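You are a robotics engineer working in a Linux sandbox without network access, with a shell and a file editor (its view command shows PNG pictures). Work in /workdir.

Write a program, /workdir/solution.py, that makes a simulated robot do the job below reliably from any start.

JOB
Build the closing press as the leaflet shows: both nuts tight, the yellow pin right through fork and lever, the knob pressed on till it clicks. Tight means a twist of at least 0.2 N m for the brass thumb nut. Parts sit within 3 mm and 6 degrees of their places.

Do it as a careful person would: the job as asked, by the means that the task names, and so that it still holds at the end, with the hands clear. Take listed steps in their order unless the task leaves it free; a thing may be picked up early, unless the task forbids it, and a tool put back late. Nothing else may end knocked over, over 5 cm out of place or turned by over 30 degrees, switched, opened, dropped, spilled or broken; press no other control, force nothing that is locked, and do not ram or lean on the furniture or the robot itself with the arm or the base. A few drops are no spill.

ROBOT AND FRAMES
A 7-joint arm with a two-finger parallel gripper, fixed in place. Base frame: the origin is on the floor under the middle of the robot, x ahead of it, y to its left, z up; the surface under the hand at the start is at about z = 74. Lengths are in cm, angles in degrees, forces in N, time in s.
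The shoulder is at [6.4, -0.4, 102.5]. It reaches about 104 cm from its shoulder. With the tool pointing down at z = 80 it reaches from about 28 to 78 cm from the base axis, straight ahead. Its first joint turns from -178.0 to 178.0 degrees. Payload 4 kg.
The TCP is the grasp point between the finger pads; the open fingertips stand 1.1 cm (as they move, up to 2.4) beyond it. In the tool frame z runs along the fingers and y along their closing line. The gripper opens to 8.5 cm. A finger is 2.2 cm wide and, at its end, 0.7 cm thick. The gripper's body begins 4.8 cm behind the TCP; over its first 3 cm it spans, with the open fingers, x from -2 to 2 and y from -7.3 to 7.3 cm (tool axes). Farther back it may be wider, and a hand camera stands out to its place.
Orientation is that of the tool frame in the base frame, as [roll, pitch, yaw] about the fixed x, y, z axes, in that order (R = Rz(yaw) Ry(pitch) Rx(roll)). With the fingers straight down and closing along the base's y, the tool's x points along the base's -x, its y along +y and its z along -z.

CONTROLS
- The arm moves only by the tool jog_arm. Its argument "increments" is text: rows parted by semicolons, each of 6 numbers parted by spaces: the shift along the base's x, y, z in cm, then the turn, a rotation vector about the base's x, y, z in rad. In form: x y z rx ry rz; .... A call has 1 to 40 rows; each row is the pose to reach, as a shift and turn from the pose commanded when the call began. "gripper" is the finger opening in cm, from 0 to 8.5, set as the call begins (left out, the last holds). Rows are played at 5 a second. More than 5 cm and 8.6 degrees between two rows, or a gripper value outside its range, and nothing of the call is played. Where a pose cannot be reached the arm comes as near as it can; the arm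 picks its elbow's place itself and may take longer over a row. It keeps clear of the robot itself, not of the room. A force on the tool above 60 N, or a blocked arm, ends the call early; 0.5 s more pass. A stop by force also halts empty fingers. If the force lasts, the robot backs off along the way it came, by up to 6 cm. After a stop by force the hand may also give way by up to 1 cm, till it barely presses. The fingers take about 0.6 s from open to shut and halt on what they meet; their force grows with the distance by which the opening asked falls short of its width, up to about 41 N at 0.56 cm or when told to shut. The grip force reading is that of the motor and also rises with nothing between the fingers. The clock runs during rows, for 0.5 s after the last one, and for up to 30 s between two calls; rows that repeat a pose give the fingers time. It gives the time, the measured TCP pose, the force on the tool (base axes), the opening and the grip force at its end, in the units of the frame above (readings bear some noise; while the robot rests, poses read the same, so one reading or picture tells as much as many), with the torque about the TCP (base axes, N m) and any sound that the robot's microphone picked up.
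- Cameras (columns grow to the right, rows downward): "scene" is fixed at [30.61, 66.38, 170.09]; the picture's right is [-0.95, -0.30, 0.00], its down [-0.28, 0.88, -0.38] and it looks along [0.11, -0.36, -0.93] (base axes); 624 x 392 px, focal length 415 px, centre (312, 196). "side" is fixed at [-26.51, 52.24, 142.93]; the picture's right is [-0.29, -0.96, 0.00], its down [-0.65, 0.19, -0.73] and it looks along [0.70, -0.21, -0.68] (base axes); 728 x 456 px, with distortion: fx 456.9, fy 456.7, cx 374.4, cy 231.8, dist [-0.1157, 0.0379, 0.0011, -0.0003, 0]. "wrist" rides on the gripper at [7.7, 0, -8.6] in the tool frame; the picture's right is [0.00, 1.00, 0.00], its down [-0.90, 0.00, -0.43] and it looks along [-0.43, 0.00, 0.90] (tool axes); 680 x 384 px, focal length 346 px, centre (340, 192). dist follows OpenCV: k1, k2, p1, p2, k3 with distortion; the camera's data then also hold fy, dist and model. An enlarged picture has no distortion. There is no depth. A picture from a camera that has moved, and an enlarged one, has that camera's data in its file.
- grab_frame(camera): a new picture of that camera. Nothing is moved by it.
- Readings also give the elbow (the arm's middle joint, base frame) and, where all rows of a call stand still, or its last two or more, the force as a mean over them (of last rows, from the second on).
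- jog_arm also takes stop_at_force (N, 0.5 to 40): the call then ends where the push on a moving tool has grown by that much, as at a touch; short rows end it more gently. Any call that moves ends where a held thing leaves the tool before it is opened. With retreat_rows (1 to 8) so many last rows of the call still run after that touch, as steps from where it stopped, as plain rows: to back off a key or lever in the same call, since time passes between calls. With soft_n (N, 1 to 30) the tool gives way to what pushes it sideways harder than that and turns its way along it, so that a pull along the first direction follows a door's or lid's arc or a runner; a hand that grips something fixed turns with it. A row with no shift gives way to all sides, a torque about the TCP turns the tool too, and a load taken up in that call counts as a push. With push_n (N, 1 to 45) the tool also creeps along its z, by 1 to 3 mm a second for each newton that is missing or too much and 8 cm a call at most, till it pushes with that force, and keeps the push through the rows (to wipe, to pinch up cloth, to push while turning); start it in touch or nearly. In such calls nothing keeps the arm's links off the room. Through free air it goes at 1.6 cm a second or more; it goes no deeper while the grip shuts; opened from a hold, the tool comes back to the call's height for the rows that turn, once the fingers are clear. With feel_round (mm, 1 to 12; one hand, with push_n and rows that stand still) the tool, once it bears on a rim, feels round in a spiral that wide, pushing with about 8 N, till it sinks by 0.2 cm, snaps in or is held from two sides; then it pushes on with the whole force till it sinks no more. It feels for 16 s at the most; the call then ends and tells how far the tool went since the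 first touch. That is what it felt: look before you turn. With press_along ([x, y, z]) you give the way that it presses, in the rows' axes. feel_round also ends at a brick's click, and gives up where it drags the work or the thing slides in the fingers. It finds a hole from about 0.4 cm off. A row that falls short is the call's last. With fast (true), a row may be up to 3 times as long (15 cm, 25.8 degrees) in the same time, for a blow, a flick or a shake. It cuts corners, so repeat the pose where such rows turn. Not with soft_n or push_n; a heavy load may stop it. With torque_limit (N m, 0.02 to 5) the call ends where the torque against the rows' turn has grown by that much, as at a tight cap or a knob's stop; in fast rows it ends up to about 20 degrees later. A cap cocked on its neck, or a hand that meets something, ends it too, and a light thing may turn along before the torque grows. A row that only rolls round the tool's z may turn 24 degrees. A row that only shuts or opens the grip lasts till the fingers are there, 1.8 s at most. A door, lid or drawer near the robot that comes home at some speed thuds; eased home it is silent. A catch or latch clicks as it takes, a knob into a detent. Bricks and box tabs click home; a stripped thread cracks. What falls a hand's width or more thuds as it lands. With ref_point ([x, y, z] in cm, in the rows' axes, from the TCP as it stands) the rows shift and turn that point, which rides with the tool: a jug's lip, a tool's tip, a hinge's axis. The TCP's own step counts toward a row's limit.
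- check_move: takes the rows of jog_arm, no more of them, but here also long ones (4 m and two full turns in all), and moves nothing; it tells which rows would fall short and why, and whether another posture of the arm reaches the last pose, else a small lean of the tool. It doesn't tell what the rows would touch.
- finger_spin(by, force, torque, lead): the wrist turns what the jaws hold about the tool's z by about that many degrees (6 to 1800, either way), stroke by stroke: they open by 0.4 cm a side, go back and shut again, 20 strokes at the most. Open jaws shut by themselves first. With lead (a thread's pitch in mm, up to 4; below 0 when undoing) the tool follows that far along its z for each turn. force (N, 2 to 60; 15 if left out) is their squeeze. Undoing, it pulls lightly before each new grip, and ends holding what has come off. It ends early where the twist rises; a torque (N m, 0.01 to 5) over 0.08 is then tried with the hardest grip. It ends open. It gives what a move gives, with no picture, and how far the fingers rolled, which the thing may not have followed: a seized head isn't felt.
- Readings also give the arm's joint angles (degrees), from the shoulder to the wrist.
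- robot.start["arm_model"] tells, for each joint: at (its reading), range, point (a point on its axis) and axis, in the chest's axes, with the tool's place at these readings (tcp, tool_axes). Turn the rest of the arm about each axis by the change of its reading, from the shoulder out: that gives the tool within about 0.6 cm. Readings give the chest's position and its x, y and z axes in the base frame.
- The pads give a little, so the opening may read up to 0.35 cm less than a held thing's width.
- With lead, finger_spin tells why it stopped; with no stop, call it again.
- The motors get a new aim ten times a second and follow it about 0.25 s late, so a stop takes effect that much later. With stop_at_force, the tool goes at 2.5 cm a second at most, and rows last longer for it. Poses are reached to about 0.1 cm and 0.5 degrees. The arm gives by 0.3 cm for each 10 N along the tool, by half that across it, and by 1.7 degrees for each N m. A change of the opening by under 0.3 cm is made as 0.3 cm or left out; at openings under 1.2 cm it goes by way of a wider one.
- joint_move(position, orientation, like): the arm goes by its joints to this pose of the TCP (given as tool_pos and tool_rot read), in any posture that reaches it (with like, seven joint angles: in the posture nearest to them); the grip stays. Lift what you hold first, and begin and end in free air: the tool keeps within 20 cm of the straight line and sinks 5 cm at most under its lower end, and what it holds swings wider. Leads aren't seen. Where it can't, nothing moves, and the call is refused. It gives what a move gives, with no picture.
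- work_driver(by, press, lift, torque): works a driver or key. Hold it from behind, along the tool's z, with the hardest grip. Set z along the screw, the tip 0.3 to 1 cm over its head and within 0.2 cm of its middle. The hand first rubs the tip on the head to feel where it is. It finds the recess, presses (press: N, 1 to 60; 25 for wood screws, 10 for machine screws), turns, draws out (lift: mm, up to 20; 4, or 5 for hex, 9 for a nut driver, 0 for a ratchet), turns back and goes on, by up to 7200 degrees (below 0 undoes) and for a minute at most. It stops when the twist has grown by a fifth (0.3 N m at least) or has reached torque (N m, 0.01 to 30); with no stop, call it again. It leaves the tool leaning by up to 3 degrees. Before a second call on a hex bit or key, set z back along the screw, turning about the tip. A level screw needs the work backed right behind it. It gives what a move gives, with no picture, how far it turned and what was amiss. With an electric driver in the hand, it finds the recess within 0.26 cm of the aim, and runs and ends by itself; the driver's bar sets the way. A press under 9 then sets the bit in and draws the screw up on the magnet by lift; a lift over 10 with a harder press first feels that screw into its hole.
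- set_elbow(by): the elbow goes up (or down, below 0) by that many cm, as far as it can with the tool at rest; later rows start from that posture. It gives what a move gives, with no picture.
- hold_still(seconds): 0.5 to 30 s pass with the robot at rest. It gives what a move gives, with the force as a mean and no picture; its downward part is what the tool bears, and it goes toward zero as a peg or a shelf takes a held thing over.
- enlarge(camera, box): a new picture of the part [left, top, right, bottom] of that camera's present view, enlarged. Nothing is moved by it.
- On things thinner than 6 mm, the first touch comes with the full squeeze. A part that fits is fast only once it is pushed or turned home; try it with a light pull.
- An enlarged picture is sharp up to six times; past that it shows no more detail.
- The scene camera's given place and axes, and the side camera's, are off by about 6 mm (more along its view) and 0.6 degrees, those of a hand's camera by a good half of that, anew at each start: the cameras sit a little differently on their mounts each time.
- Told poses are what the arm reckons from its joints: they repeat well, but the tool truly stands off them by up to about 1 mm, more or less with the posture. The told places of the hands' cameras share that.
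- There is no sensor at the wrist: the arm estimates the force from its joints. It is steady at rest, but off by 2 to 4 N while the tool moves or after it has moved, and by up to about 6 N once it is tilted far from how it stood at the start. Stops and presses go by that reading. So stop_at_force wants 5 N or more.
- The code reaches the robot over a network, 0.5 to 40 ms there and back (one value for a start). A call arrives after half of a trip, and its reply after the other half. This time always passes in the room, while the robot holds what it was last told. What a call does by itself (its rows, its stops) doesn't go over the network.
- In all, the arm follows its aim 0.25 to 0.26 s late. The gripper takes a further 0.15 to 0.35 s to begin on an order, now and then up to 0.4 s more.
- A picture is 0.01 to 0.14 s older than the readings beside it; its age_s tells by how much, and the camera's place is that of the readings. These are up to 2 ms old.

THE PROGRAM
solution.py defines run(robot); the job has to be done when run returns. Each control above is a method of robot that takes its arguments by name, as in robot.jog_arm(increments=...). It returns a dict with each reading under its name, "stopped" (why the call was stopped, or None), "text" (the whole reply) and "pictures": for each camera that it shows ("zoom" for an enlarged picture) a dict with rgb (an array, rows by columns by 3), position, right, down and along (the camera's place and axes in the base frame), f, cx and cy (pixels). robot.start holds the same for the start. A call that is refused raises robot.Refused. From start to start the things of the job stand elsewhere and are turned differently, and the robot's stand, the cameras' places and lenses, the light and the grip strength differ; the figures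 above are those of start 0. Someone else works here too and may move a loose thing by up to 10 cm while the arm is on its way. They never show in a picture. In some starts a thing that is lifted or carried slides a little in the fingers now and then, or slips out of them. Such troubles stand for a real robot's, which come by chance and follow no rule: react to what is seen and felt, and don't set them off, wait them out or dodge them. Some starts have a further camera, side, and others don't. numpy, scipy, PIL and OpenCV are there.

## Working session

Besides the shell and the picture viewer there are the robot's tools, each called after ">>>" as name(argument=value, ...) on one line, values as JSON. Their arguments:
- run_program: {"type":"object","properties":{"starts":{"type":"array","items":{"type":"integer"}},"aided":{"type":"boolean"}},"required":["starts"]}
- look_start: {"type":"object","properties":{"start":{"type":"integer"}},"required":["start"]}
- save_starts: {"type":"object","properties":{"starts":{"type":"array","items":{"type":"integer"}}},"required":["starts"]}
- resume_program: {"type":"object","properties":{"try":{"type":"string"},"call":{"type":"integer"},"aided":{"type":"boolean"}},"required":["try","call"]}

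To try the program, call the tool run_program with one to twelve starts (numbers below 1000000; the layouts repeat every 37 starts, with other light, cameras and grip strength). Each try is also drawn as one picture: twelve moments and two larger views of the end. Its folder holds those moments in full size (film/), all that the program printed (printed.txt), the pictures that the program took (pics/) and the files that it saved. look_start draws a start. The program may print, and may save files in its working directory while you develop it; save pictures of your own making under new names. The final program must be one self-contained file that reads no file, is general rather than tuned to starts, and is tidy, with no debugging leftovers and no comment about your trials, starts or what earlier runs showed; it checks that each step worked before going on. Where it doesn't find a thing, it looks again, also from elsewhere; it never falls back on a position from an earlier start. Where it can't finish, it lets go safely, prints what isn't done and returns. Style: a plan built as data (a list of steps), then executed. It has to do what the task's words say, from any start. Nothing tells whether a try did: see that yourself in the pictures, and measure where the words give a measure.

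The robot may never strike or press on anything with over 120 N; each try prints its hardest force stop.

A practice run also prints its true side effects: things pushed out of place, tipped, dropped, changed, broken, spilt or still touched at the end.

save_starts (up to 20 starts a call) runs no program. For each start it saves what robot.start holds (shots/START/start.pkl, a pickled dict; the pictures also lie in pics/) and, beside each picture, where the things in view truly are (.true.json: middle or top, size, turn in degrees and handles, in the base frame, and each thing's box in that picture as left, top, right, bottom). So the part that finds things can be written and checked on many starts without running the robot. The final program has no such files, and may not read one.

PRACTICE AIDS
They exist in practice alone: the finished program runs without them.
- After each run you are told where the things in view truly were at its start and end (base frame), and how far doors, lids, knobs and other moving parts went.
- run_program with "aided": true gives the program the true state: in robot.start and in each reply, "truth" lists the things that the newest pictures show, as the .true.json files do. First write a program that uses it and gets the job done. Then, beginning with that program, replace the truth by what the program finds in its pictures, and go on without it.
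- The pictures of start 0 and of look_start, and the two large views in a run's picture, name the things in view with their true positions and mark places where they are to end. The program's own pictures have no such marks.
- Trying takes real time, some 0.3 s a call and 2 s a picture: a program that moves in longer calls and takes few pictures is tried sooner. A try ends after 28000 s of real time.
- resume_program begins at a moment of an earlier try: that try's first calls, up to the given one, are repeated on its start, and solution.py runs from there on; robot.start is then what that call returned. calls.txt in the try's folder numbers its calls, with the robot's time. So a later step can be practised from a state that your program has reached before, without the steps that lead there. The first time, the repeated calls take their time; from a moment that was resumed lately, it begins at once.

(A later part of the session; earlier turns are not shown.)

```bash
cd /workdir && ls && wc -l src/*.py && cat build.sh
```

```text
__pycache__
base3.npy
build.sh
cam.npy
cyc.sh
dd.py
dev.py
devlib.py
dr.sh
layouts.pkl
lg.sh
m1.py
m2.py
m3.py
m4.py
m5.py
m6.py
m7.py
m8.py
mont.py
mount10.npy
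mount3.npy
pics
res.sh
runs
shots
show.py
solution.py
src
start0
sub.py
t_base.py
t_col.py
t_id.py
t_lay.py
t_ng.py
t_ob.py
t_ob2.py
t_sh.py
t_sp.py
t_sp2.py
t_spot.py
t_sv.py
tr.sh
v
x
  230 src/10_geom.py
  134 src/20_models.py
  246 src/30_vision.py
   75 src/35_spot.py
  211 src/40_hand.py
  288 src/50_bench.py
  153 src/60_grip.py
  423 src/70_build.py
 1760 total
#!/bin/bash
# usage: build.sh [extra dev files...]
cd /workdir
python3 - "$@" <<'P'
import glob,sys
files=sorted(glob.glob('src/*.py'))+sys.argv[1:]
open('solution.py','w').write('\n\n\n'.join(open(f).read().strip('\n') for f in files)+'\n')
P
python3 -m py_compile solution.py && wc -l solution.py
```

```bash
cd /workdir && cat src/10_geom.py src/20_models.py
```

```text
import contextlib
import itertools
from collections import namedtuple

import cv2
import numpy as np
from scipy import ndimage
from scipy.spatial import KDTree
from scipy.spatial.transform import Rotation

# ---------------------------------------------------------------- poses

X, Y, Z = np.eye(3)


def pose(at=(0, 0, 0), turn=(0, 0, 0)):
    """4x4 pose from a place (cm) and a rotation vector (degrees)."""
    m = np.eye(4)
    m[:3, :3] = Rotation.from_rotvec(np.array(turn, float), degrees=True).as_matrix()
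    m[:3, 3] = at
    return m


def inv(m):
    out = np.eye(4)
    out[:3, :3] = m[:3, :3].T
    out[:3, 3] = -m[:3, :3].T @ m[:3, 3]
    return out


def apply(m, points):
    return np.asarray(points, float) @ m[:3, :3].T + m[:3, 3]


def shifted(m, by):
    return pose(by) @ m


def turn_of(m):
    return Rotation.from_matrix(m[:3, :3]).as_rotvec(degrees=True)


def turned(m, turn, about=None):
    """The pose turned by a rotation vector (degrees) about its own origin, or about a point."""
    about = m[:3, 3] if about is None else np.asarray(about, float)
    return pose(about, turn) @ pose(-about) @ m


def blend(a, b, share):
    return shifted(turned(a, share * turn_of(b @ inv(a))), share * (b - a)[:3, 3])


def gap(a, b):
    """Distance (cm) and angle (degrees) between two poses."""
    return np.linalg.norm((a - b)[:3, 3]), np.linalg.norm(turn_of(a @ inv(b)))


def yaw_of(m):
    return np.degrees(np.arctan2(m[1, 0], m[0, 0]))


def on_end(m):
    """Whether the pose's z points about straight up or down."""
    return abs(m[2, 2]) > 0.95


def wrap(angle, period=360):
    return (angle + period / 2) % period - period / 2


def unit(v):
    return v / (np.linalg.norm(v, axis=-1, keepdims=True) + 1e-12)


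def angle_between(a, b):
    return np.degrees(np.arccos(np.clip(unit(a) @ unit(b), -1, 1)))


# ---------------------------------------------------------------- shapes

class Solid:
    """A convex piece of a shape: what lies behind all `faces` and within `radius` of `mid` over the `curved` axes.

    A hole only adds its rims to the outline; a solid that is not drawn only hides and obstructs;
    one without rims runs smoothly into its neighbours.
    `error` is how far (cm) the real edges may lie off.
    """

    def __init__(self, corners, faces, lines=(), curved=(), colour=None, hole=False, drawn=True, rims=True, error=0.02):
        corners = np.array(corners, float)
        self.mid, self.half = (corners.max(0) + corners.min(0)) / 2, np.ptp(corners, axis=0) / 2
        self.faces = np.array(faces, float).reshape(-1, 3)
        self.levels = (corners @ self.faces.T).max(0)
        self.lines, self.curved = list(lines), list(curved)
        self.radius = self.half[self.curved[0]] if curved else 0.0
        self.colour, self.hole, self.drawn, self.rims, self.error = colour, hole, drawn, rims, error

    def distance(self, points):
        q = points @ self.faces.T - self.levels
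        if self.curved:
            q = np.c_[q, np.linalg.norm((points - self.mid)[:, self.curved], axis=1) - self.radius]
        return q.max(1)

    def skin(self, step=0.4):
        """Points spread over the surface."""
        steps = [np.linspace(-h, h, int(2 * h / step) + 2) for h in self.half]
        points = np.stack(np.meshgrid(*steps), -1).reshape(-1, 3)
        if self.curved:
            out = np.linalg.norm(points[:, self.curved], axis=1, keepdims=True)
            points[:, self.curved] *= self.radius / np.maximum(out, self.radius)
        return self.mid + points[np.abs(self.distance(self.mid + points)) < 0.05]

    def entry(self, eye, rays, grow=0.0):
        """Where along each ray from the eye the solid begins (inf for a miss)."""
        rate = rays @ self.faces.T + 1e-12
        cut = (self.levels + grow - self.faces @ eye) / rate
        near = np.where(rate < 0, cut, 0).max(1, initial=0)
        far = np.where(rate > 0, cut, np.inf).min(1, initial=np.inf)
        if self.curved:
            d, c = rays[:, self.curved], (eye - self.mid)[self.curved]
            a, b = (d * d).sum(1) + 1e-12, d @ c
            disc = b * b - a * (c @ c - (self.radius + grow) ** 2)
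            root = np.sqrt(np.maximum(disc, 0))
            near = np.maximum(near, (-b - root) / a)
            far = np.where(disc > 0, np.minimum(far, (-b + root) / a), -1)
        return np.where(near < far, near, np.inf)

    def outline(self, eye, step):
        """Points and directions of the edges, with the contours that a curved face shows to the eye."""
        def shares(length):
            n = max(1, int(length / step))
            return (np.arange(n)[:, None] + 0.5) / n

        def line(a, b):
            t = shares(np.linalg.norm(b - a))
            return a + t * (b - a), np.tile(unit(b - a), (len(t), 1))

        def ring(centre, a, b, radius):
            t = 2 * np.pi * shares(max(2 * np.pi * radius, 12 * step))
            return centre + radius * (np.cos(t) * a + np.sin(t) * b), np.cos(t) * b - np.sin(t) * a

        out = [line(a, b) for a, b in self.lines]
        if self.curved:
            axes = np.eye(3)[self.curved]
            to_eye = (eye - self.mid) @ axes.T @ axes
            sine = min(self.radius / (np.linalg.norm(to_eye) + 1e-9), 1)
            centre = self.mid + unit(to_eye) * self.radius * sine
            radius = self.radius * np.sqrt(1 - sine ** 2)
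            if len(axes) == 2:
                length = self.faces[0] * self.half
                side = radius * unit(np.cross(length, to_eye))
                for s in (-1, 1):
                    if self.rims:
                        out.append(ring(self.mid + s * length, *axes, self.radius))
                    if not self.hole and sine < 1:
                        out.append(line(centre + s * side - length, centre + s * side + length))
            else:
                a = unit(np.cross(to_eye, [0.6, 0.8, 0]))
                out.append(ring(centre, a, unit(np.cross(to_eye, a)), radius))
        return np.hstack([np.zeros((2, 0, 3)), *out])


def span_of(value):
    """A single number stands for the span from minus it to plus it."""
    return (-value, value) if np.isscalar(value) else tuple(sorted(value))


def prism(polygon, span, colour=None, axis=2, **kw):
    """A convex polygon over the other two axes, drawn out along `axis`."""
    along = np.eye(3)[axis]
    ring = np.insert(np.array(polygon, float), axis, 0, axis=1)
    sides = unit(np.cross(np.roll(ring, -1, 0) - ring, along))
    sides *= np.sign(((ring - ring.mean(0)) * sides).sum(1, keepdims=True))
    low, high = (ring + s * along for s in span_of(span))
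    lines = [*zip(low, np.roll(low, -1, 0)), *zip(high, np.roll(high, -1, 0)), *zip(low, high)]
    return Solid([*low, *high], [along, -along, *sides], lines, colour=colour, **kw)


def box(x, y, z, colour=None, **kw):
    (x0, x1), (y0, y1) = span_of(x), span_of(y)
    return prism([(x0, y0), (x1, y0), (x1, y1), (x0, y1)], z, colour, **kw)


def drum(radius, span, colour=None, at=(0, 0), axis=2, **kw):
    along = np.eye(3)[axis]
    corners = [np.insert(np.add(at, s * radius), axis, end) for s, end in zip((-1.0, 1.0), span_of(span))]
    return Solid(corners, [along, -along], curved=[i for i in range(3) if i != axis], colour=colour, **kw)


def bevelled(radius, span, colour=None, bevel=0.06, **kw):
    low, high = span
    return [drum(radius, (low + bevel, high - bevel), colour, **kw), drum(radius - bevel, span, colour, **kw)]


def ball(radius, at, colour=None):
    return Solid([np.add(at, -radius), np.add(at, radius)], [], curved=(0, 1, 2), colour=colour)


class Body(namedtuple('Body', 'solids pose')):
    """A shape (a list of solids) at a pose."""

    def distance(self, points):
        local = apply(inv(self.pose), points)
        return np.min([s.distance(local) for s in self.solids if not s.hole], axis=0)

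    def skin(self):
        return apply(self.pose, np.vstack([s.skin() for s in self.solids if not s.hole]))

    def hides(self, eye, points, grow):
        back = inv(self.pose)
        eye, points = apply(back, eye), apply(back, points)
        return np.min([s.entry(eye, points - eye, grow) for s in self.solids if not s.hole], axis=0) < 1

    def outline(self, eye, step):
        """The edge points (own frame) that the body itself leaves in sight, and their directions."""
        local_eye = apply(inv(self.pose), eye)
        points, tangents = [], []
        for solid in (s for s in self.solids if s.drawn):
            p, t = solid.outline(local_eye, step)
            keep = np.ones(len(p), bool)
            for other in self.solids:
                if other is not solid and not solid.hole and not other.hole:
                    keep &= other.distance(p) > 0.004
            points.append(p[keep])
            tangents.append(t[keep])
        points, tangents = np.vstack(points), np.vstack(tangents)
        seen = ~self.hides(eye, apply(self.pose, points), -0.012)
        return points[seen], tangents[seen]


# ---------------------------------------------------------------- the hand

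WRIST_CAMERA = np.array([[0, -0.9026, -0.4305, 7.68], [1, 0, 0, 0], [0, -0.4305, 0.9026, -8.55], [0, 0, 0, 1]])
PICTURE, FOCAL = np.array([680, 384]), 346
WIDE_OPEN = 8.5
PAD_POINT = 0.8  # a part is held this far behind the fingertips


def fingertip(opening):
    """How far the fingertips stand beyond the TCP."""
    return 2.39 - 0.985 * (5.715 - np.sqrt(5.715 ** 2 - (opening / 2 - 0.55) ** 2))


def pads(opening):
    tip, corner, solids = fingertip(opening), 0.52, []
    for side in (-1, 1):
        y = (side * (opening / 2 + 0.018), side * (opening / 2 + 0.678))
        solids += [box(1.1, y, (tip - 3.75, tip - corner)), box(1.1 - corner, y, (tip - corner, tip))]
        solids += [drum(corner, y, at=(s * (1.1 - corner), tip - corner), axis=1) for s in (-1, 1)]
    return solids


def hand_blocks(shut, opening):
    """The room that the hand takes between two openings: spans of x, |y| and z in the tool frame."""
    tip, inner, outer = fingertip(shut), shut / 2, opening / 2
    return np.array([
        [(-0.8, 0.8), (inner, outer + 0.7), (tip - 3.75, tip)],
        [(-1.1, 1.1), (inner, outer + 0.7), (tip - 3.75, tip - 0.3)],
        [(-0.7, 0.7), (inner, outer + 1.3), (tip - 4, tip - 0.5)],
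        [(-1.9, 1.9), (inner, outer + 2.9), (-5, tip - 3.75)],
        [(-2, 2), (-1, outer + 3.2), (-6.3, -4.8)],
        [(-2, 2), (-1, 5.6 + 0.4 * outer), (-10, -6.3)],
        [(-3.75, 3.75), (-1, 3.75), (-14, -8.3)],
        [(-5.5, -3.2), (-1, 1.6), (-12, -8.3)],
        [(6.7, 9.4), (-1, 1.4), (-13.5, -8.2)],
        [(-4.7, 7.6), (-1, 4.7), (-35, -13.5)]])


# ---------------------------------------------------------------- the kit

PLATE, SHOULDER, POST_TOP, POST_X = 1.6, 9.45, 12.68, 5.5
SIDES = (-1, 1)


def slab(x, y, z, corner, colour):
    """A bar with its upright edges chamfered."""
    (x0, x1), (y0, y1) = span_of(x), span_of(y)
    return prism([(x0, y0 + corner), (x0 + corner, y0), (x1 - corner, y0), (x1, y0 + corner),
                  (x1, y1 - corner), (x1 - corner, y1), (x0 + corner, y1), (x0, y1 - corner)], z, colour)


class Part:
    """A part of the kit, drawn upright with its foot at z = 0.

    fold: how often the shape repeats in a turn about its z (0: it is round); flip: its height, if either end may be up.
    holds: where it can be gripped, the best first: the point between the pads, the closing axis and the width there.
    turns: the ways in which it can lie on the table, the usual one first.
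    tips: slanted ways to set it down, from which it falls into a better one.
    handle: a hold that is too weak to carry it, but serves to roll it upright.
    """

    def __init__(self, name, solids, fold, holds=(), turns=(0 * Z,), tips=(), flip=None, handle=None):
        self.name, self.solids, self.fold, self.flip = name, solids, fold, flip
        self.holds, self.handle = holds, handle
        self.skin = np.vstack([solid.skin() for solid in solids if not solid.hole])
        self.middle = (self.skin.min(0) + self.skin.max(0)) / 2
        self.rests = [self.resting(pose(turn=turn)) if turn.any() else pose() for turn in turns]
        self.tips = [self.resting(pose(turn=turn)) for turn in tips]

    def resting(self, turn):
        return shifted(turn, -apply(turn, self.middle) * (X + Y) - apply(turn, self.skin)[:, 2].min() * Z)


BASE = Part('base', [
    box(7.8, 4.51, (0, PLATE), 'steel'),
    box(2.3, 1.6, (PLATE - 0.6, PLATE), hole=True, drawn=False),
    *(solid for s in SIDES for solid in (
        box((7.8 * s, 10 * s), 1.2, (0, 0.6), 'steel'),
        drum(0.59, (PLATE, SHOULDER), at=(POST_X * s, 0)),
        drum(0.4, (SHOULDER, POST_TOP - 0.15), at=(POST_X * s, 0), drawn=False),
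        drum(0.29, (POST_TOP - 0.15, POST_TOP), at=(POST_X * s, 0))))],
    2)
DIE = Part('die', [
    box(2.2, 1.5, (0, 2.2), 'brass'), box(1.25, 0.43, (1.7, 2.2), hole=True)],
    2, [((0, 0, 2), Y, 3), ((0, 0, 2), X, 4.4), ((0, 0, 1.1), Y, 3), ((0, 0, 1.1), X, 4.4)],
    [0 * Z, 90 * X, 90 * Y, 180 * X])
SPRING = Part('spring', [
    drum(0.87, (0.25, 4.2), 'steel', error=0.12), drum(0.69, (0.25, 4.2), hole=True)],
    0, [((0, 0, 3.7), Y, 1.76), ((0, 0, 2.5), Y, 1.76)], [0 * Z, 90 * Y], flip=4.45)
RAM = Part('ram bar', [
    slab(7, 1.5, (0, 1.4), 0.2, 'steel'), drum(0.6, (0, 1.4), hole=True),
    *(drum(0.72, (0, 1.4), at=(POST_X * s, 0), hole=True) for s in SIDES)],
    2, [*(((x, 0, 1), Y, 3) for x in (0, -2, 2)), *(((0, s, 0.7), Z, 1.4) for s in SIDES)],
    [0 * Z, 90 * X], [45 * X, 135 * X], flip=1.4)
PUNCH = Part('punch', [
    drum(0.5, (0.05, 2.8), 'black'), drum(1.0, (2.8, 3.73), 'black'), drum(0.93, (3.7, 3.8), 'black')],
    0, [((0, 0, 3.55), Y, 2), ((0, 0, 2.8), Y, 2), ((0, 0, 1.3), Y, 1)], [0 * Z, 80 * Y, 180 * Y])
SPACER = Part('spacer', [
    *bevelled(1.3, (0, 2.1), 'red', 0.04), drum(0.745, (0, 2.1), hole=True)],
    0, [((0, 0, 1.3), Y, 2.6), ((0, 0, 2), Y, 2.6), ((0, 0, 1.05), Z, 2.1)], [0 * Z, 90 * Y], flip=2.1)
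BRIDGE = Part('bridge', [
    slab(7, (-2.1, 1.5), (0, 1.4), 0.2, 'blue'), box(1.5, (1.5, 5.6), (0, 1.4), 'blue'),
    box((-1.5, -0.655), (2.7, 5.6), (1.4, 5), 'blue'), box((0.655, 1.4), (2.7, 5.6), (1.4, 5), 'blue'),
    box(0.655, (5.05, 5.6), (1.4, 4.6), 'blue'), box(0.655, (3.8, 5.05), (1.4, 2.8), 'blue', drawn=False),
    drum(0.5, (0.9, 1.4), at=(4, 3.8), axis=0, hole=True),
    drum(0.73, (0, 1.4), hole=True), *(drum(0.53, (0, 1.4), at=(POST_X * s, 0), hole=True) for s in SIDES)],
    1, [((-0.05, 3.9, 3), X, 2.9), *(((3 * s, -0.3, 1), Y, 3.6) for s in SIDES)],
    [0 * Z, 143 * X, 90 * X, -90 * X], [45 * X])
NUT = Part('thumb nut', [
    drum(1.31, (0.5, 1.5), 'brass'), drum(0.8, (0, 0.5), 'brass'), drum(0.425, (0, 1.5), hole=True)],
    0, [((0, 0, 1.25), Y, 2.65), ((0, 0, 1.7), Y, 2.65), ((0, 0, 0.75), Z, 1.5)],
    [0 * Z, 45 * Y, 90 * Y, 180 * Y])
ROD = Part('push rod', [
    drum(0.597, (0.11, 3.79), 'steel'), drum(0.51, (0, 3.9), 'steel')],
    0, [((0, 0, 3.5), Y, 1.2), ((0, 0, 2), Y, 1.2), ((0, 0, 1.95), Z, 3.9)], [0 * Z, 90 * Y], flip=3.9)
LEVER = Part('lever', [
    prism([(-5.42, 0), (0.6, 0), (1, 0.4), (1, 1.6), (0.6, 2), (-4.62, 2), (-5.42, 1.5)], 0.6, 'steel', axis=0),
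    drum(0.29, (-10.3, -5.42), at=(0, 1.05), axis=1), drum(0.69, (0.63, 1.4), 'steel', at=(0, -10.85)),
    drum(0.31, (1.4, 2.7), at=(0, -10.85)), drum(0.55, 0.6, at=(0, 1), axis=0, hole=True)],
    1, [*(((0, y, 1.15), X, 1.2) for y in (-3.4, -4.6, -1.8)), ((0, -3.2, 1), Z, 2)],
    [0 * Z, 90 * Y, -90 * Y], handle=((0, -10.85, 2.55), Y, 0.62))
PIN = Part('pin', [
    *bevelled(0.7, (2.6, 3.8), 'brass'), drum(0.395, (0.4, 2.6), rims=False), drum(0.2, (-0.02, 0))],
    0, [*(((0, 0, z), Y, 1.4) for z in (4.05, 3.2, 2.3)), ((0, 0, 1.3), Y, 0.8), ((0, 0, 1.9), Z, 3.8)],
    [83 * Y, 115 * Y, 180 * Y])
KNOB = Part('knob', [
    ball(1.4, (0, 0, 1.1), 'black')],
    0, [((0, 0, 1.25), Y, 2.78)])
RACK = Part('rack', [
    slab(2.02, (-6.2, 2.06), (0, 2.3), 0.15, 'wood'), box(2.02, (2.06, 6.24), (0, 0.45), 'wood'),
    box((-1.81, 0.23), (3.43, 5.88), (0.45, 1.77), 'wood'),
    drum(0.54, (0, 2.3), at=(0, -4.18), hole=True), drum(0.64, (0, 2.3), hole=True)],
    1)
PLAINEST_FIRST = [BRIDGE, RACK, RAM, DIE, SPACER, NUT, KNOB, LEVER, PIN, PUNCH, ROD, SPRING]
```

```bash
cd /workdir && cat src/30_vision.py src/35_spot.py
```

```text
# ---------------------------------------------------------------- pictures

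# Hues as log(red / green) and log(blue / green), against the grey of the press's base.
HUES = {'mat': (-0.23, -0.15), 'steel': (0.01, 0.02), 'red': (0.9, -0.1), 'brass': (0.24, -0.9),
        'blue': (-0.3, 0.42), 'wood': (0.3, -0.3)}
BLACK_BELOW = -0.68


class View:
    """A picture with its camera. `mount` corrects the told place of the camera; `grey` is its white balance."""

    def __init__(self, picture, mount=None, grey=None):
        self.rgb, self.grey = np.ascontiguousarray(picture['rgb']), grey
        self.f, self.centre = picture['f'], np.array([picture['cx'], picture['cy']]) - 0.5
        self.size = np.array(self.rgb.shape[1::-1])
        self.told = pose(picture['position'])
        axes = np.column_stack([picture['right'], picture['down'], picture['along']])
        self.told[:3, :3] = Rotation.from_matrix(axes).as_matrix()
        self.pose = self.told if mount is None else self.told @ mount
        self._slopes, self._masks = None, {}

    @property
    def eye(self):
        return self.pose[:3, 3]

    def project(self, points, camera=None):
        p = apply(inv(self.pose if camera is None else camera), points)
        return self.f * p[..., :2] / np.maximum(p[..., 2:], 0.1) + self.centre

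    def rays(self, pixels):
        p = (np.asarray(pixels, float) - self.centre) / self.f
        return np.concatenate([p, np.ones_like(p[..., :1])], -1) @ self.pose[:3, :3].T

    def on_level(self, pixels, z):
        rays = self.rays(pixels)
        return self.eye + rays * (z - self.eye[2]) / np.minimum(rays[..., 2:], -1e-3)

    def shows(self, pixels, margin=3):
        return ((pixels > margin) & (pixels < self.size - 1 - margin)).all(-1)

    def scale(self, point):
        """Pixels to the cm at that point."""
        return self.f / max((point - self.eye) @ self.pose[:3, 2], 1)

    def tones(self, pixels=None):
        """The two hue values and the log of the brightness, at these pixels or everywhere."""
        rgb = cv2.blur(self.rgb, (3, 3)) if pixels is None else sample(self.rgb, pixels[None])[0]
        logs = np.log(rgb + np.float32(3))
        return np.stack([logs[..., 0] - logs[..., 1], logs[..., 2] - logs[..., 1], logs[..., 1]], -1)

    def has_colour(self, colour, pixels=None):
        a, b, light = np.moveaxis(self.tones(pixels) - self.grey, -1, 0)
        nearest = np.argmin([(a - u) ** 2 + (b - v) ** 2 for u, v in HUES.values()], axis=0)
        if colour in ('steel', 'black'):
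            return (nearest == list(HUES).index('steel')) & ((light < BLACK_BELOW) == (colour == 'black'))
        return nearest == list(HUES).index(colour)

    def mask(self, colour):
        if colour not in self._masks:
            self._masks[colour] = self.has_colour(colour).astype(np.uint8)
        return self._masks[colour]

    def soft(self):
        return cv2.GaussianBlur(np.sqrt(self.rgb.astype(np.float32) + 6), (0, 0), 0.9)

    def edge_profiles(self, pixels, normals, reach):
        """Edge strength (in units of the picture's grain) along each normal, at every half pixel."""
        if self._slopes is None:
            slopes = [cv2.Sobel(self.soft(), cv2.CV_32F, *d) for d in ((1, 0), (0, 1))]
            grain = max(np.median(np.linalg.norm(slopes[0][::3, ::3], axis=2)), 0.08)
            self._slopes = [s / grain for s in slopes]
        offsets = np.arange(-2 * reach, 2 * reach + 1) / 2
        tangents = normals[:, ::-1] * [1, -1]
        line = pixels[:, None] + offsets[:, None] * normals[:, None]
        gx, gy = (np.mean([sample(s, line + k * tangents[:, None]) for k in (-1.2, 0, 1.2)], axis=0)
                  for s in self._slopes)
        across, along = (np.linalg.norm(gx * d[:, :1, None] + gy * d[:, 1:, None], axis=2)
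                         for d in (normals, tangents))
        return np.maximum(across - 0.6 * along, 0)


def sample(image, pixels):
    return cv2.remap(image, pixels.astype(np.float32), None, cv2.INTER_LINEAR, borderMode=cv2.BORDER_REPLICATE)


class Edges:
    """The outline of a body as a view should show it, and the edges found in the picture near to it."""

    def __init__(self, view, body, others=(), reach=4, count=400):
        self.view, self.reach = view, int(np.ceil(reach))
        scale = view.scale(body.pose[:3, 3])
        step = max(3 / scale, sum(s.half.sum() for s in body.solids if s.drawn) * 3 / count)
        points, tangents = body.outline(view.eye, step)
        world = apply(body.pose, points)
        pixels = view.project(world)
        ahead = view.project(apply(body.pose, points + 0.01 * tangents)) - pixels
        keep = view.shows(pixels) & (np.linalg.norm(ahead, axis=1) > 0.002 * scale)
        for other in others:
            keep &= ~other.hides(view.eye, world, 0.03)
        self.points, self.pixels = points[keep], pixels[keep]
        self.normals = unit(ahead[keep])[:, ::-1] * [1, -1]
        self.peaks = np.zeros((len(self.points), 4 * self.reach + 1))
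        self.offsets = self.peaks + np.arange(-2 * self.reach, 2 * self.reach + 1) / 2
        if len(self.points):
            g = view.edge_profiles(self.pixels, self.normals, self.reach)
            left, mid, right = g[:, :-2], g[:, 1:-1], g[:, 2:]
            top = (mid > left) & (mid >= right) & (mid > 2.0)
            self.peaks[:, 1:-1] = top * mid / (mid + 6)
            self.offsets[:, 1:-1] += top * 0.25 * (left - right) / np.minimum(left - 2 * mid + right, -1e-6)

    def travel(self, body_pose, camera=None):
        """How far (pixels) each point lies along its normal with the body at that pose."""
        return ((self.view.project(apply(body_pose, self.points), camera) - self.pixels) * self.normals).sum(1)

    def support(self, travel, width):
        """Mean edge strength met by the outline, for each row of `travel`."""
        span = np.arange(-int(4 * width), int(4 * width) + 1)
        padded = np.pad(self.peaks, ((0, 0), (len(span), len(span))))
        spread = np.max([np.roll(padded, k, 1) * np.exp(-0.5 * (k / 2 / width) ** 2) for k in span], axis=0)
        index = np.clip(np.rint(2 * (travel + self.reach)).astype(int) + len(span), 0, spread.shape[1] - 1)
        return spread[np.arange(len(self.points)), index].sum(-1)

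    def match(self, travel, width):
        """Offset and weight of the likeliest edge for each point."""
        likely = self.peaks / (1 + ((self.offsets - travel[:, None]) / width) ** 2) ** 2
        best = likely.argmax(1)
        rows = np.arange(len(best))
        return self.offsets[rows, best], likely[rows, best]


def jacobian(function, x, steps):
    base = function(x)
    return base, np.column_stack([(function(x + d) - base) / h for d, h in zip(np.diag(steps), steps)])


def refine(edges, travel, x, spread, widths=(2.5, 1.5, 1.0, 0.8, 0.7, 0.7), trust=1.0):
    """Least squares on the matched edges; travel(x) lists each outline's travel, `spread` is the prior on x."""
    for width in widths:
        now, slope = jacobian(lambda v: np.concatenate(travel(v)), x, spread * 1e-3)
        found = [e.match(t, width) for e, t in zip(edges, travel(x))]
        goal, weight = (np.concatenate(column) for column in zip(*found))
        weight = weight * trust
        normal = slope.T @ (weight[:, None] * slope) + np.diag(1 / spread ** 2)
        x = x + np.linalg.solve(normal, slope.T @ (weight * (goal - now)) - x / spread ** 2)
    return x


Fit = namedtuple('Fit', 'pose score count')


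def fit_body(views, body, spread, others=(), rounds=2, pivot=None):
    """Moves a body until its outline lies on the edges in the views.

    `spread` is how far it may be off: shifts (cm) and turns (degrees) along and about the axes of `pivot`.
    The score is the share of the outline that meets an edge.
    """
    spread = np.array(spread, float)
    spread[3:] *= any(len(solid.curved) < 3 for solid in body.solids)
    free = spread > 0
    pivot = pose(body.pose[:3, 3]) if pivot is None else pivot
    start = inv(pivot) @ body.pose
    random = np.random.default_rng(0)

    def placed(x):
        full = np.zeros(6)
        full[free] = x
        return pivot @ pose(full[:3], full[3:]) @ start

    size = max(np.linalg.norm(np.abs(apply(start, s.mid)) + s.half) for s in body.solids)
    slack = np.hypot(spread[:3].max(), np.radians(spread[3:].max()) * size)
    error = max(s.error for s in body.solids) * max(view.scale(pivot[:3, 3]) for view in views)
    x, spread = np.zeros(free.sum()), spread[free]
    for attempt in range(rounds):
        wide = attempt == 0
        edges = [Edges(v, Body(body.solids, placed(x)), others,
                       np.clip(1.6 * slack * v.scale(pivot[:3, 3]), 4, 70) if wide else 5) for v in views]
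        edges = [e for e in edges if len(e.points)]
        if sum(len(e.points) for e in edges) < 12:
            return Fit(body.pose, 0.0, 0)
        if wide:
            slopes = [jacobian(lambda v: e.travel(placed(v)), x, spread * 1e-3)[1] for e in edges]
            elite, noise = np.zeros((1, len(x))), np.diag(spread * 0.7)
            for width in np.geomspace(max(1.5, edges[0].reach / 10), 1.0, 5):
                tries = elite[random.integers(len(elite), size=1500)] + random.normal(size=(1500, len(x))) @ noise
                tries = np.vstack([elite, np.clip(tries, -1.5 * spread, 1.5 * spread)])
                merit = sum(e.support(tries @ s.T, width) for e, s in zip(edges, slopes))
                elite = tries[np.argsort(-merit)[:24]]
                noise = 0.45 * np.linalg.cholesky(np.atleast_2d(np.cov(elite.T)) + np.diag((0.02 * spread) ** 2)).T
            x = elite[0]
        trust = min(30 / np.mean([len(e.points) for e in edges]), 1) / max(error, 1) ** 2
        x = refine(edges, lambda v: [e.travel(placed(v)) for e in edges], x, spread, trust=trust)
    met = np.concatenate([e.match(e.travel(placed(x)), 1.6)[1] for e in edges])
    return Fit(placed(x), float(np.mean(np.minimum(met / 0.35, 1))), len(met))


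def top_side(body):
    """The points that the body shows from above, by their colour."""
    skin, back = body.skin(), inv(body.pose)
    low, high = skin.min(0), skin.max(0)
    spots = low + np.random.default_rng(0).random((500, 3)) * (high - low) * (X + Y)
    eye = apply(back, (low + high) / 2 + 500 * Z)
    rays = apply(back, spots) - eye
    depths = np.array([s.entry(eye, rays, 0.02 if s.hole else -0.04) for s in body.solids])
    for index, solid in enumerate(body.solids):
        on = (depths.argmin(0) == index) & np.isfinite(depths[index])
        if solid.colour and on.any():
            yield solid.colour, apply(body.pose, eye + rays[on] * depths[index, on, None])


def colour_share(views, body, others=()):
    """How much of the body's top side has its colour in the views."""
    hits = []
    for (colour, points), view in itertools.product(top_side(body), views):
        seen = view.shows(view.project(points))
        for other in others:
            seen &= ~other.hides(view.eye, points, 0.03)
        if seen.any():
            hits.append(view.has_colour(colour, view.project(points[seen])))
    return float(np.concatenate(hits).mean()) if hits else 0.0


def calibrate(base_views, finger_views, base_pose, mount):
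    """Fits the wrist camera's mount and the base's pose to views of the base and of the robot's own fingers."""
    for spread in (0.3, 0.3, 0.1):
        edges, starts = [], []
        for view, solids, at in ([(v, BASE.solids, base_pose) for v in base_views]
                                 + [(v, pads(w), np.eye(4)) for v, w in finger_views]):
            view.pose = view.told @ mount
            loose = (1, 1, 1, 0, 0, 4) if solids is BASE.solids else (1, 1, 1, 0, 0, 2)
            starts.append(fit_body([view], Body(solids, at), spread * np.array(loose)).pose)
            edges.append(Edges(view, Body(solids, starts[-1]), count=600))

        def travel(x):
            places = [base_pose @ pose(x[6:9], x[9] * Z)] * len(base_views) + [np.eye(4)] * len(finger_views)
            return [e.travel(p, e.view.told @ mount @ pose(x[:3], x[3:6])) for e, p in zip(edges, places)]

        prior = np.array([0.4] * 6 + [1, 1, 1, 2])
        x = np.zeros(10)
        for _ in range(2):
            now, slope = jacobian(lambda v: np.concatenate(travel(v)), x, prior * 1e-3)
            x = x - np.linalg.solve(slope.T @ slope + np.diag(1 / prior ** 2), slope.T @ now + x / prior ** 2)
        x = refine(edges, travel, x, prior, (3, 2, 2, 1.5))
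        mount, base_pose = mount @ pose(x[:3], x[3:6]), base_pose @ pose(x[6:9], x[9] * Z)
    return mount, base_pose


class Plan:
    """The views laid flat over a patch of the table, on any level, to look for a shape from above."""

    def __init__(self, views, frame, half, cell, on_mat=True):
        self.views, self.cell, self.on_mat = views, cell, on_mat
        self.size = tuple(int(2 * h / cell) for h in half[:2])
        self.corner = frame @ pose([-half[0], -half[1], 0])
        self._maps = {}

    def flat(self, view, image, level):
        """The image as it falls on that level, and where it does."""
        to_camera = inv(view.pose) @ self.corner @ pose(level * Z)
        lens = np.array([[view.f, 0, view.centre[0]], [0, view.f, view.centre[1]], [0, 0, 1]])
        warp = lens @ (to_camera[:3, [0, 1, 3]] * [self.cell, self.cell, 1])
        inside = np.pad(np.ones(view.size[::-1] - 8, np.float32), 4)
        return [cv2.warpPerspective(i, warp, self.size, flags=cv2.WARP_INVERSE_MAP | cv2.INTER_LINEAR)
                for i in (image, inside)]

    def layer(self, kind, level):
        """The mean over the views of a colour's mask or, for 'edges', of the edges' doubled angles (cosine, sine)."""
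        if (kind, level) not in self._maps:
            total, count = 0, 0.25
            for view in self.views:
                if kind == 'edges':
                    image, seen = self.flat(view, view.soft(), level)
                    gx, gy = (cv2.Sobel(image, cv2.CV_32F, *d) for d in ((1, 0), (0, 1)))
                    image = np.array([np.einsum('ijk,ijk->ij', *pair) for pair in ((gx - gy, gx + gy), (2 * gx, gy))])
                    image /= np.hypot(*image) + 2.5
                else:
                    image, seen = self.flat(view, view.mask(kind)[..., None].astype(np.float32), level)
                total, count = total + seen * image.reshape(-1, *seen.shape), count + seen
            self._maps[kind, level] = [cv2.GaussianBlur(m, (0, 0), 0.8) for m in total / count]
        return self._maps[kind, level]

    def agreement(self, kind, points, weights):
        """For each cell, the weighted sum over a layer at these points round it."""
        half = int(np.abs(points[:, :2]).max() / self.cell) + 2
        columns, rows = np.rint(points[:, :2] / self.cell).astype(int).T + half
        levels, total = np.round(points[:, 2] * 2) / 2, 0
        for level in np.unique(levels):
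            on = levels == level
            if on.mean() > 0.15:
                for found, wanted in zip(self.layer(kind, level), weights):
                    kernel = np.zeros((2 * half + 1, 2 * half + 1), np.float32)
                    np.add.at(kernel, (rows[on], columns[on]), wanted[on])
                    total = total + cv2.filter2D(found, -1, kernel, borderType=cv2.BORDER_CONSTANT)
        return total

    def spot(self, part, rest, most):
        """The poses at which the part, lying that way, best meets edges and, once the light is known, its colours."""
        body = Body(part.solids, rest)
        points, tangents = body.outline(apply(rest, part.middle) + 30 * Z, 0.15)
        points, tangents = apply(rest, points), tangents @ rest[:3, :3].T
        points, tangents = (a[np.abs(tangents[:, 2]) < 0.5] for a in (points, tangents))
        radius = np.linalg.norm(points[:, :2], axis=1).max()
        fold = part.fold if on_end(rest) else 1
        patches = [] if self.views[0].grey is None else list(top_side(body))
        area = sum(len(patch) for _, patch in patches)
        scores, best_yaw = np.zeros((2, *self.size[::-1]), np.float32)
        for yaw in np.arange(0, 360 / fold, max(4, 14 / radius)) if fold else [0]:
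            turn = pose(turn=yaw * Z)
            doubled = 2 * np.arctan2(*apply(turn, tangents)[:, 1::-1].T) + np.pi
            score = self.agreement('edges', apply(turn, points), np.array([np.cos(doubled), np.sin(doubled)]))
            if patches:
                score *= 0.3 + sum(self.agreement(colour, apply(turn, patch), np.ones((1, len(patch))))
                                   for colour, patch in patches) / area
            best_yaw[score > scores] = yaw
            scores = np.maximum(scores, score)
        scores /= len(points)
        if patches and self.on_mat:
            scores *= np.minimum(cv2.blur(self.layer('mat', 0)[0], (int((2 * radius + 3) / self.cell),) * 2) / 0.25, 1)
        rows, columns = np.nonzero((scores == cv2.dilate(scores, np.ones((15, 15)))) & (scores > 0.1))
        peaks = sorted(zip(rows, columns), key=lambda at: -scores[at])[:most]
        return [(self.corner @ pose([c * self.cell, r * self.cell, 0], best_yaw[r, c] * Z) @ rest, scores[r, c])
                for r, c in peaks]
```

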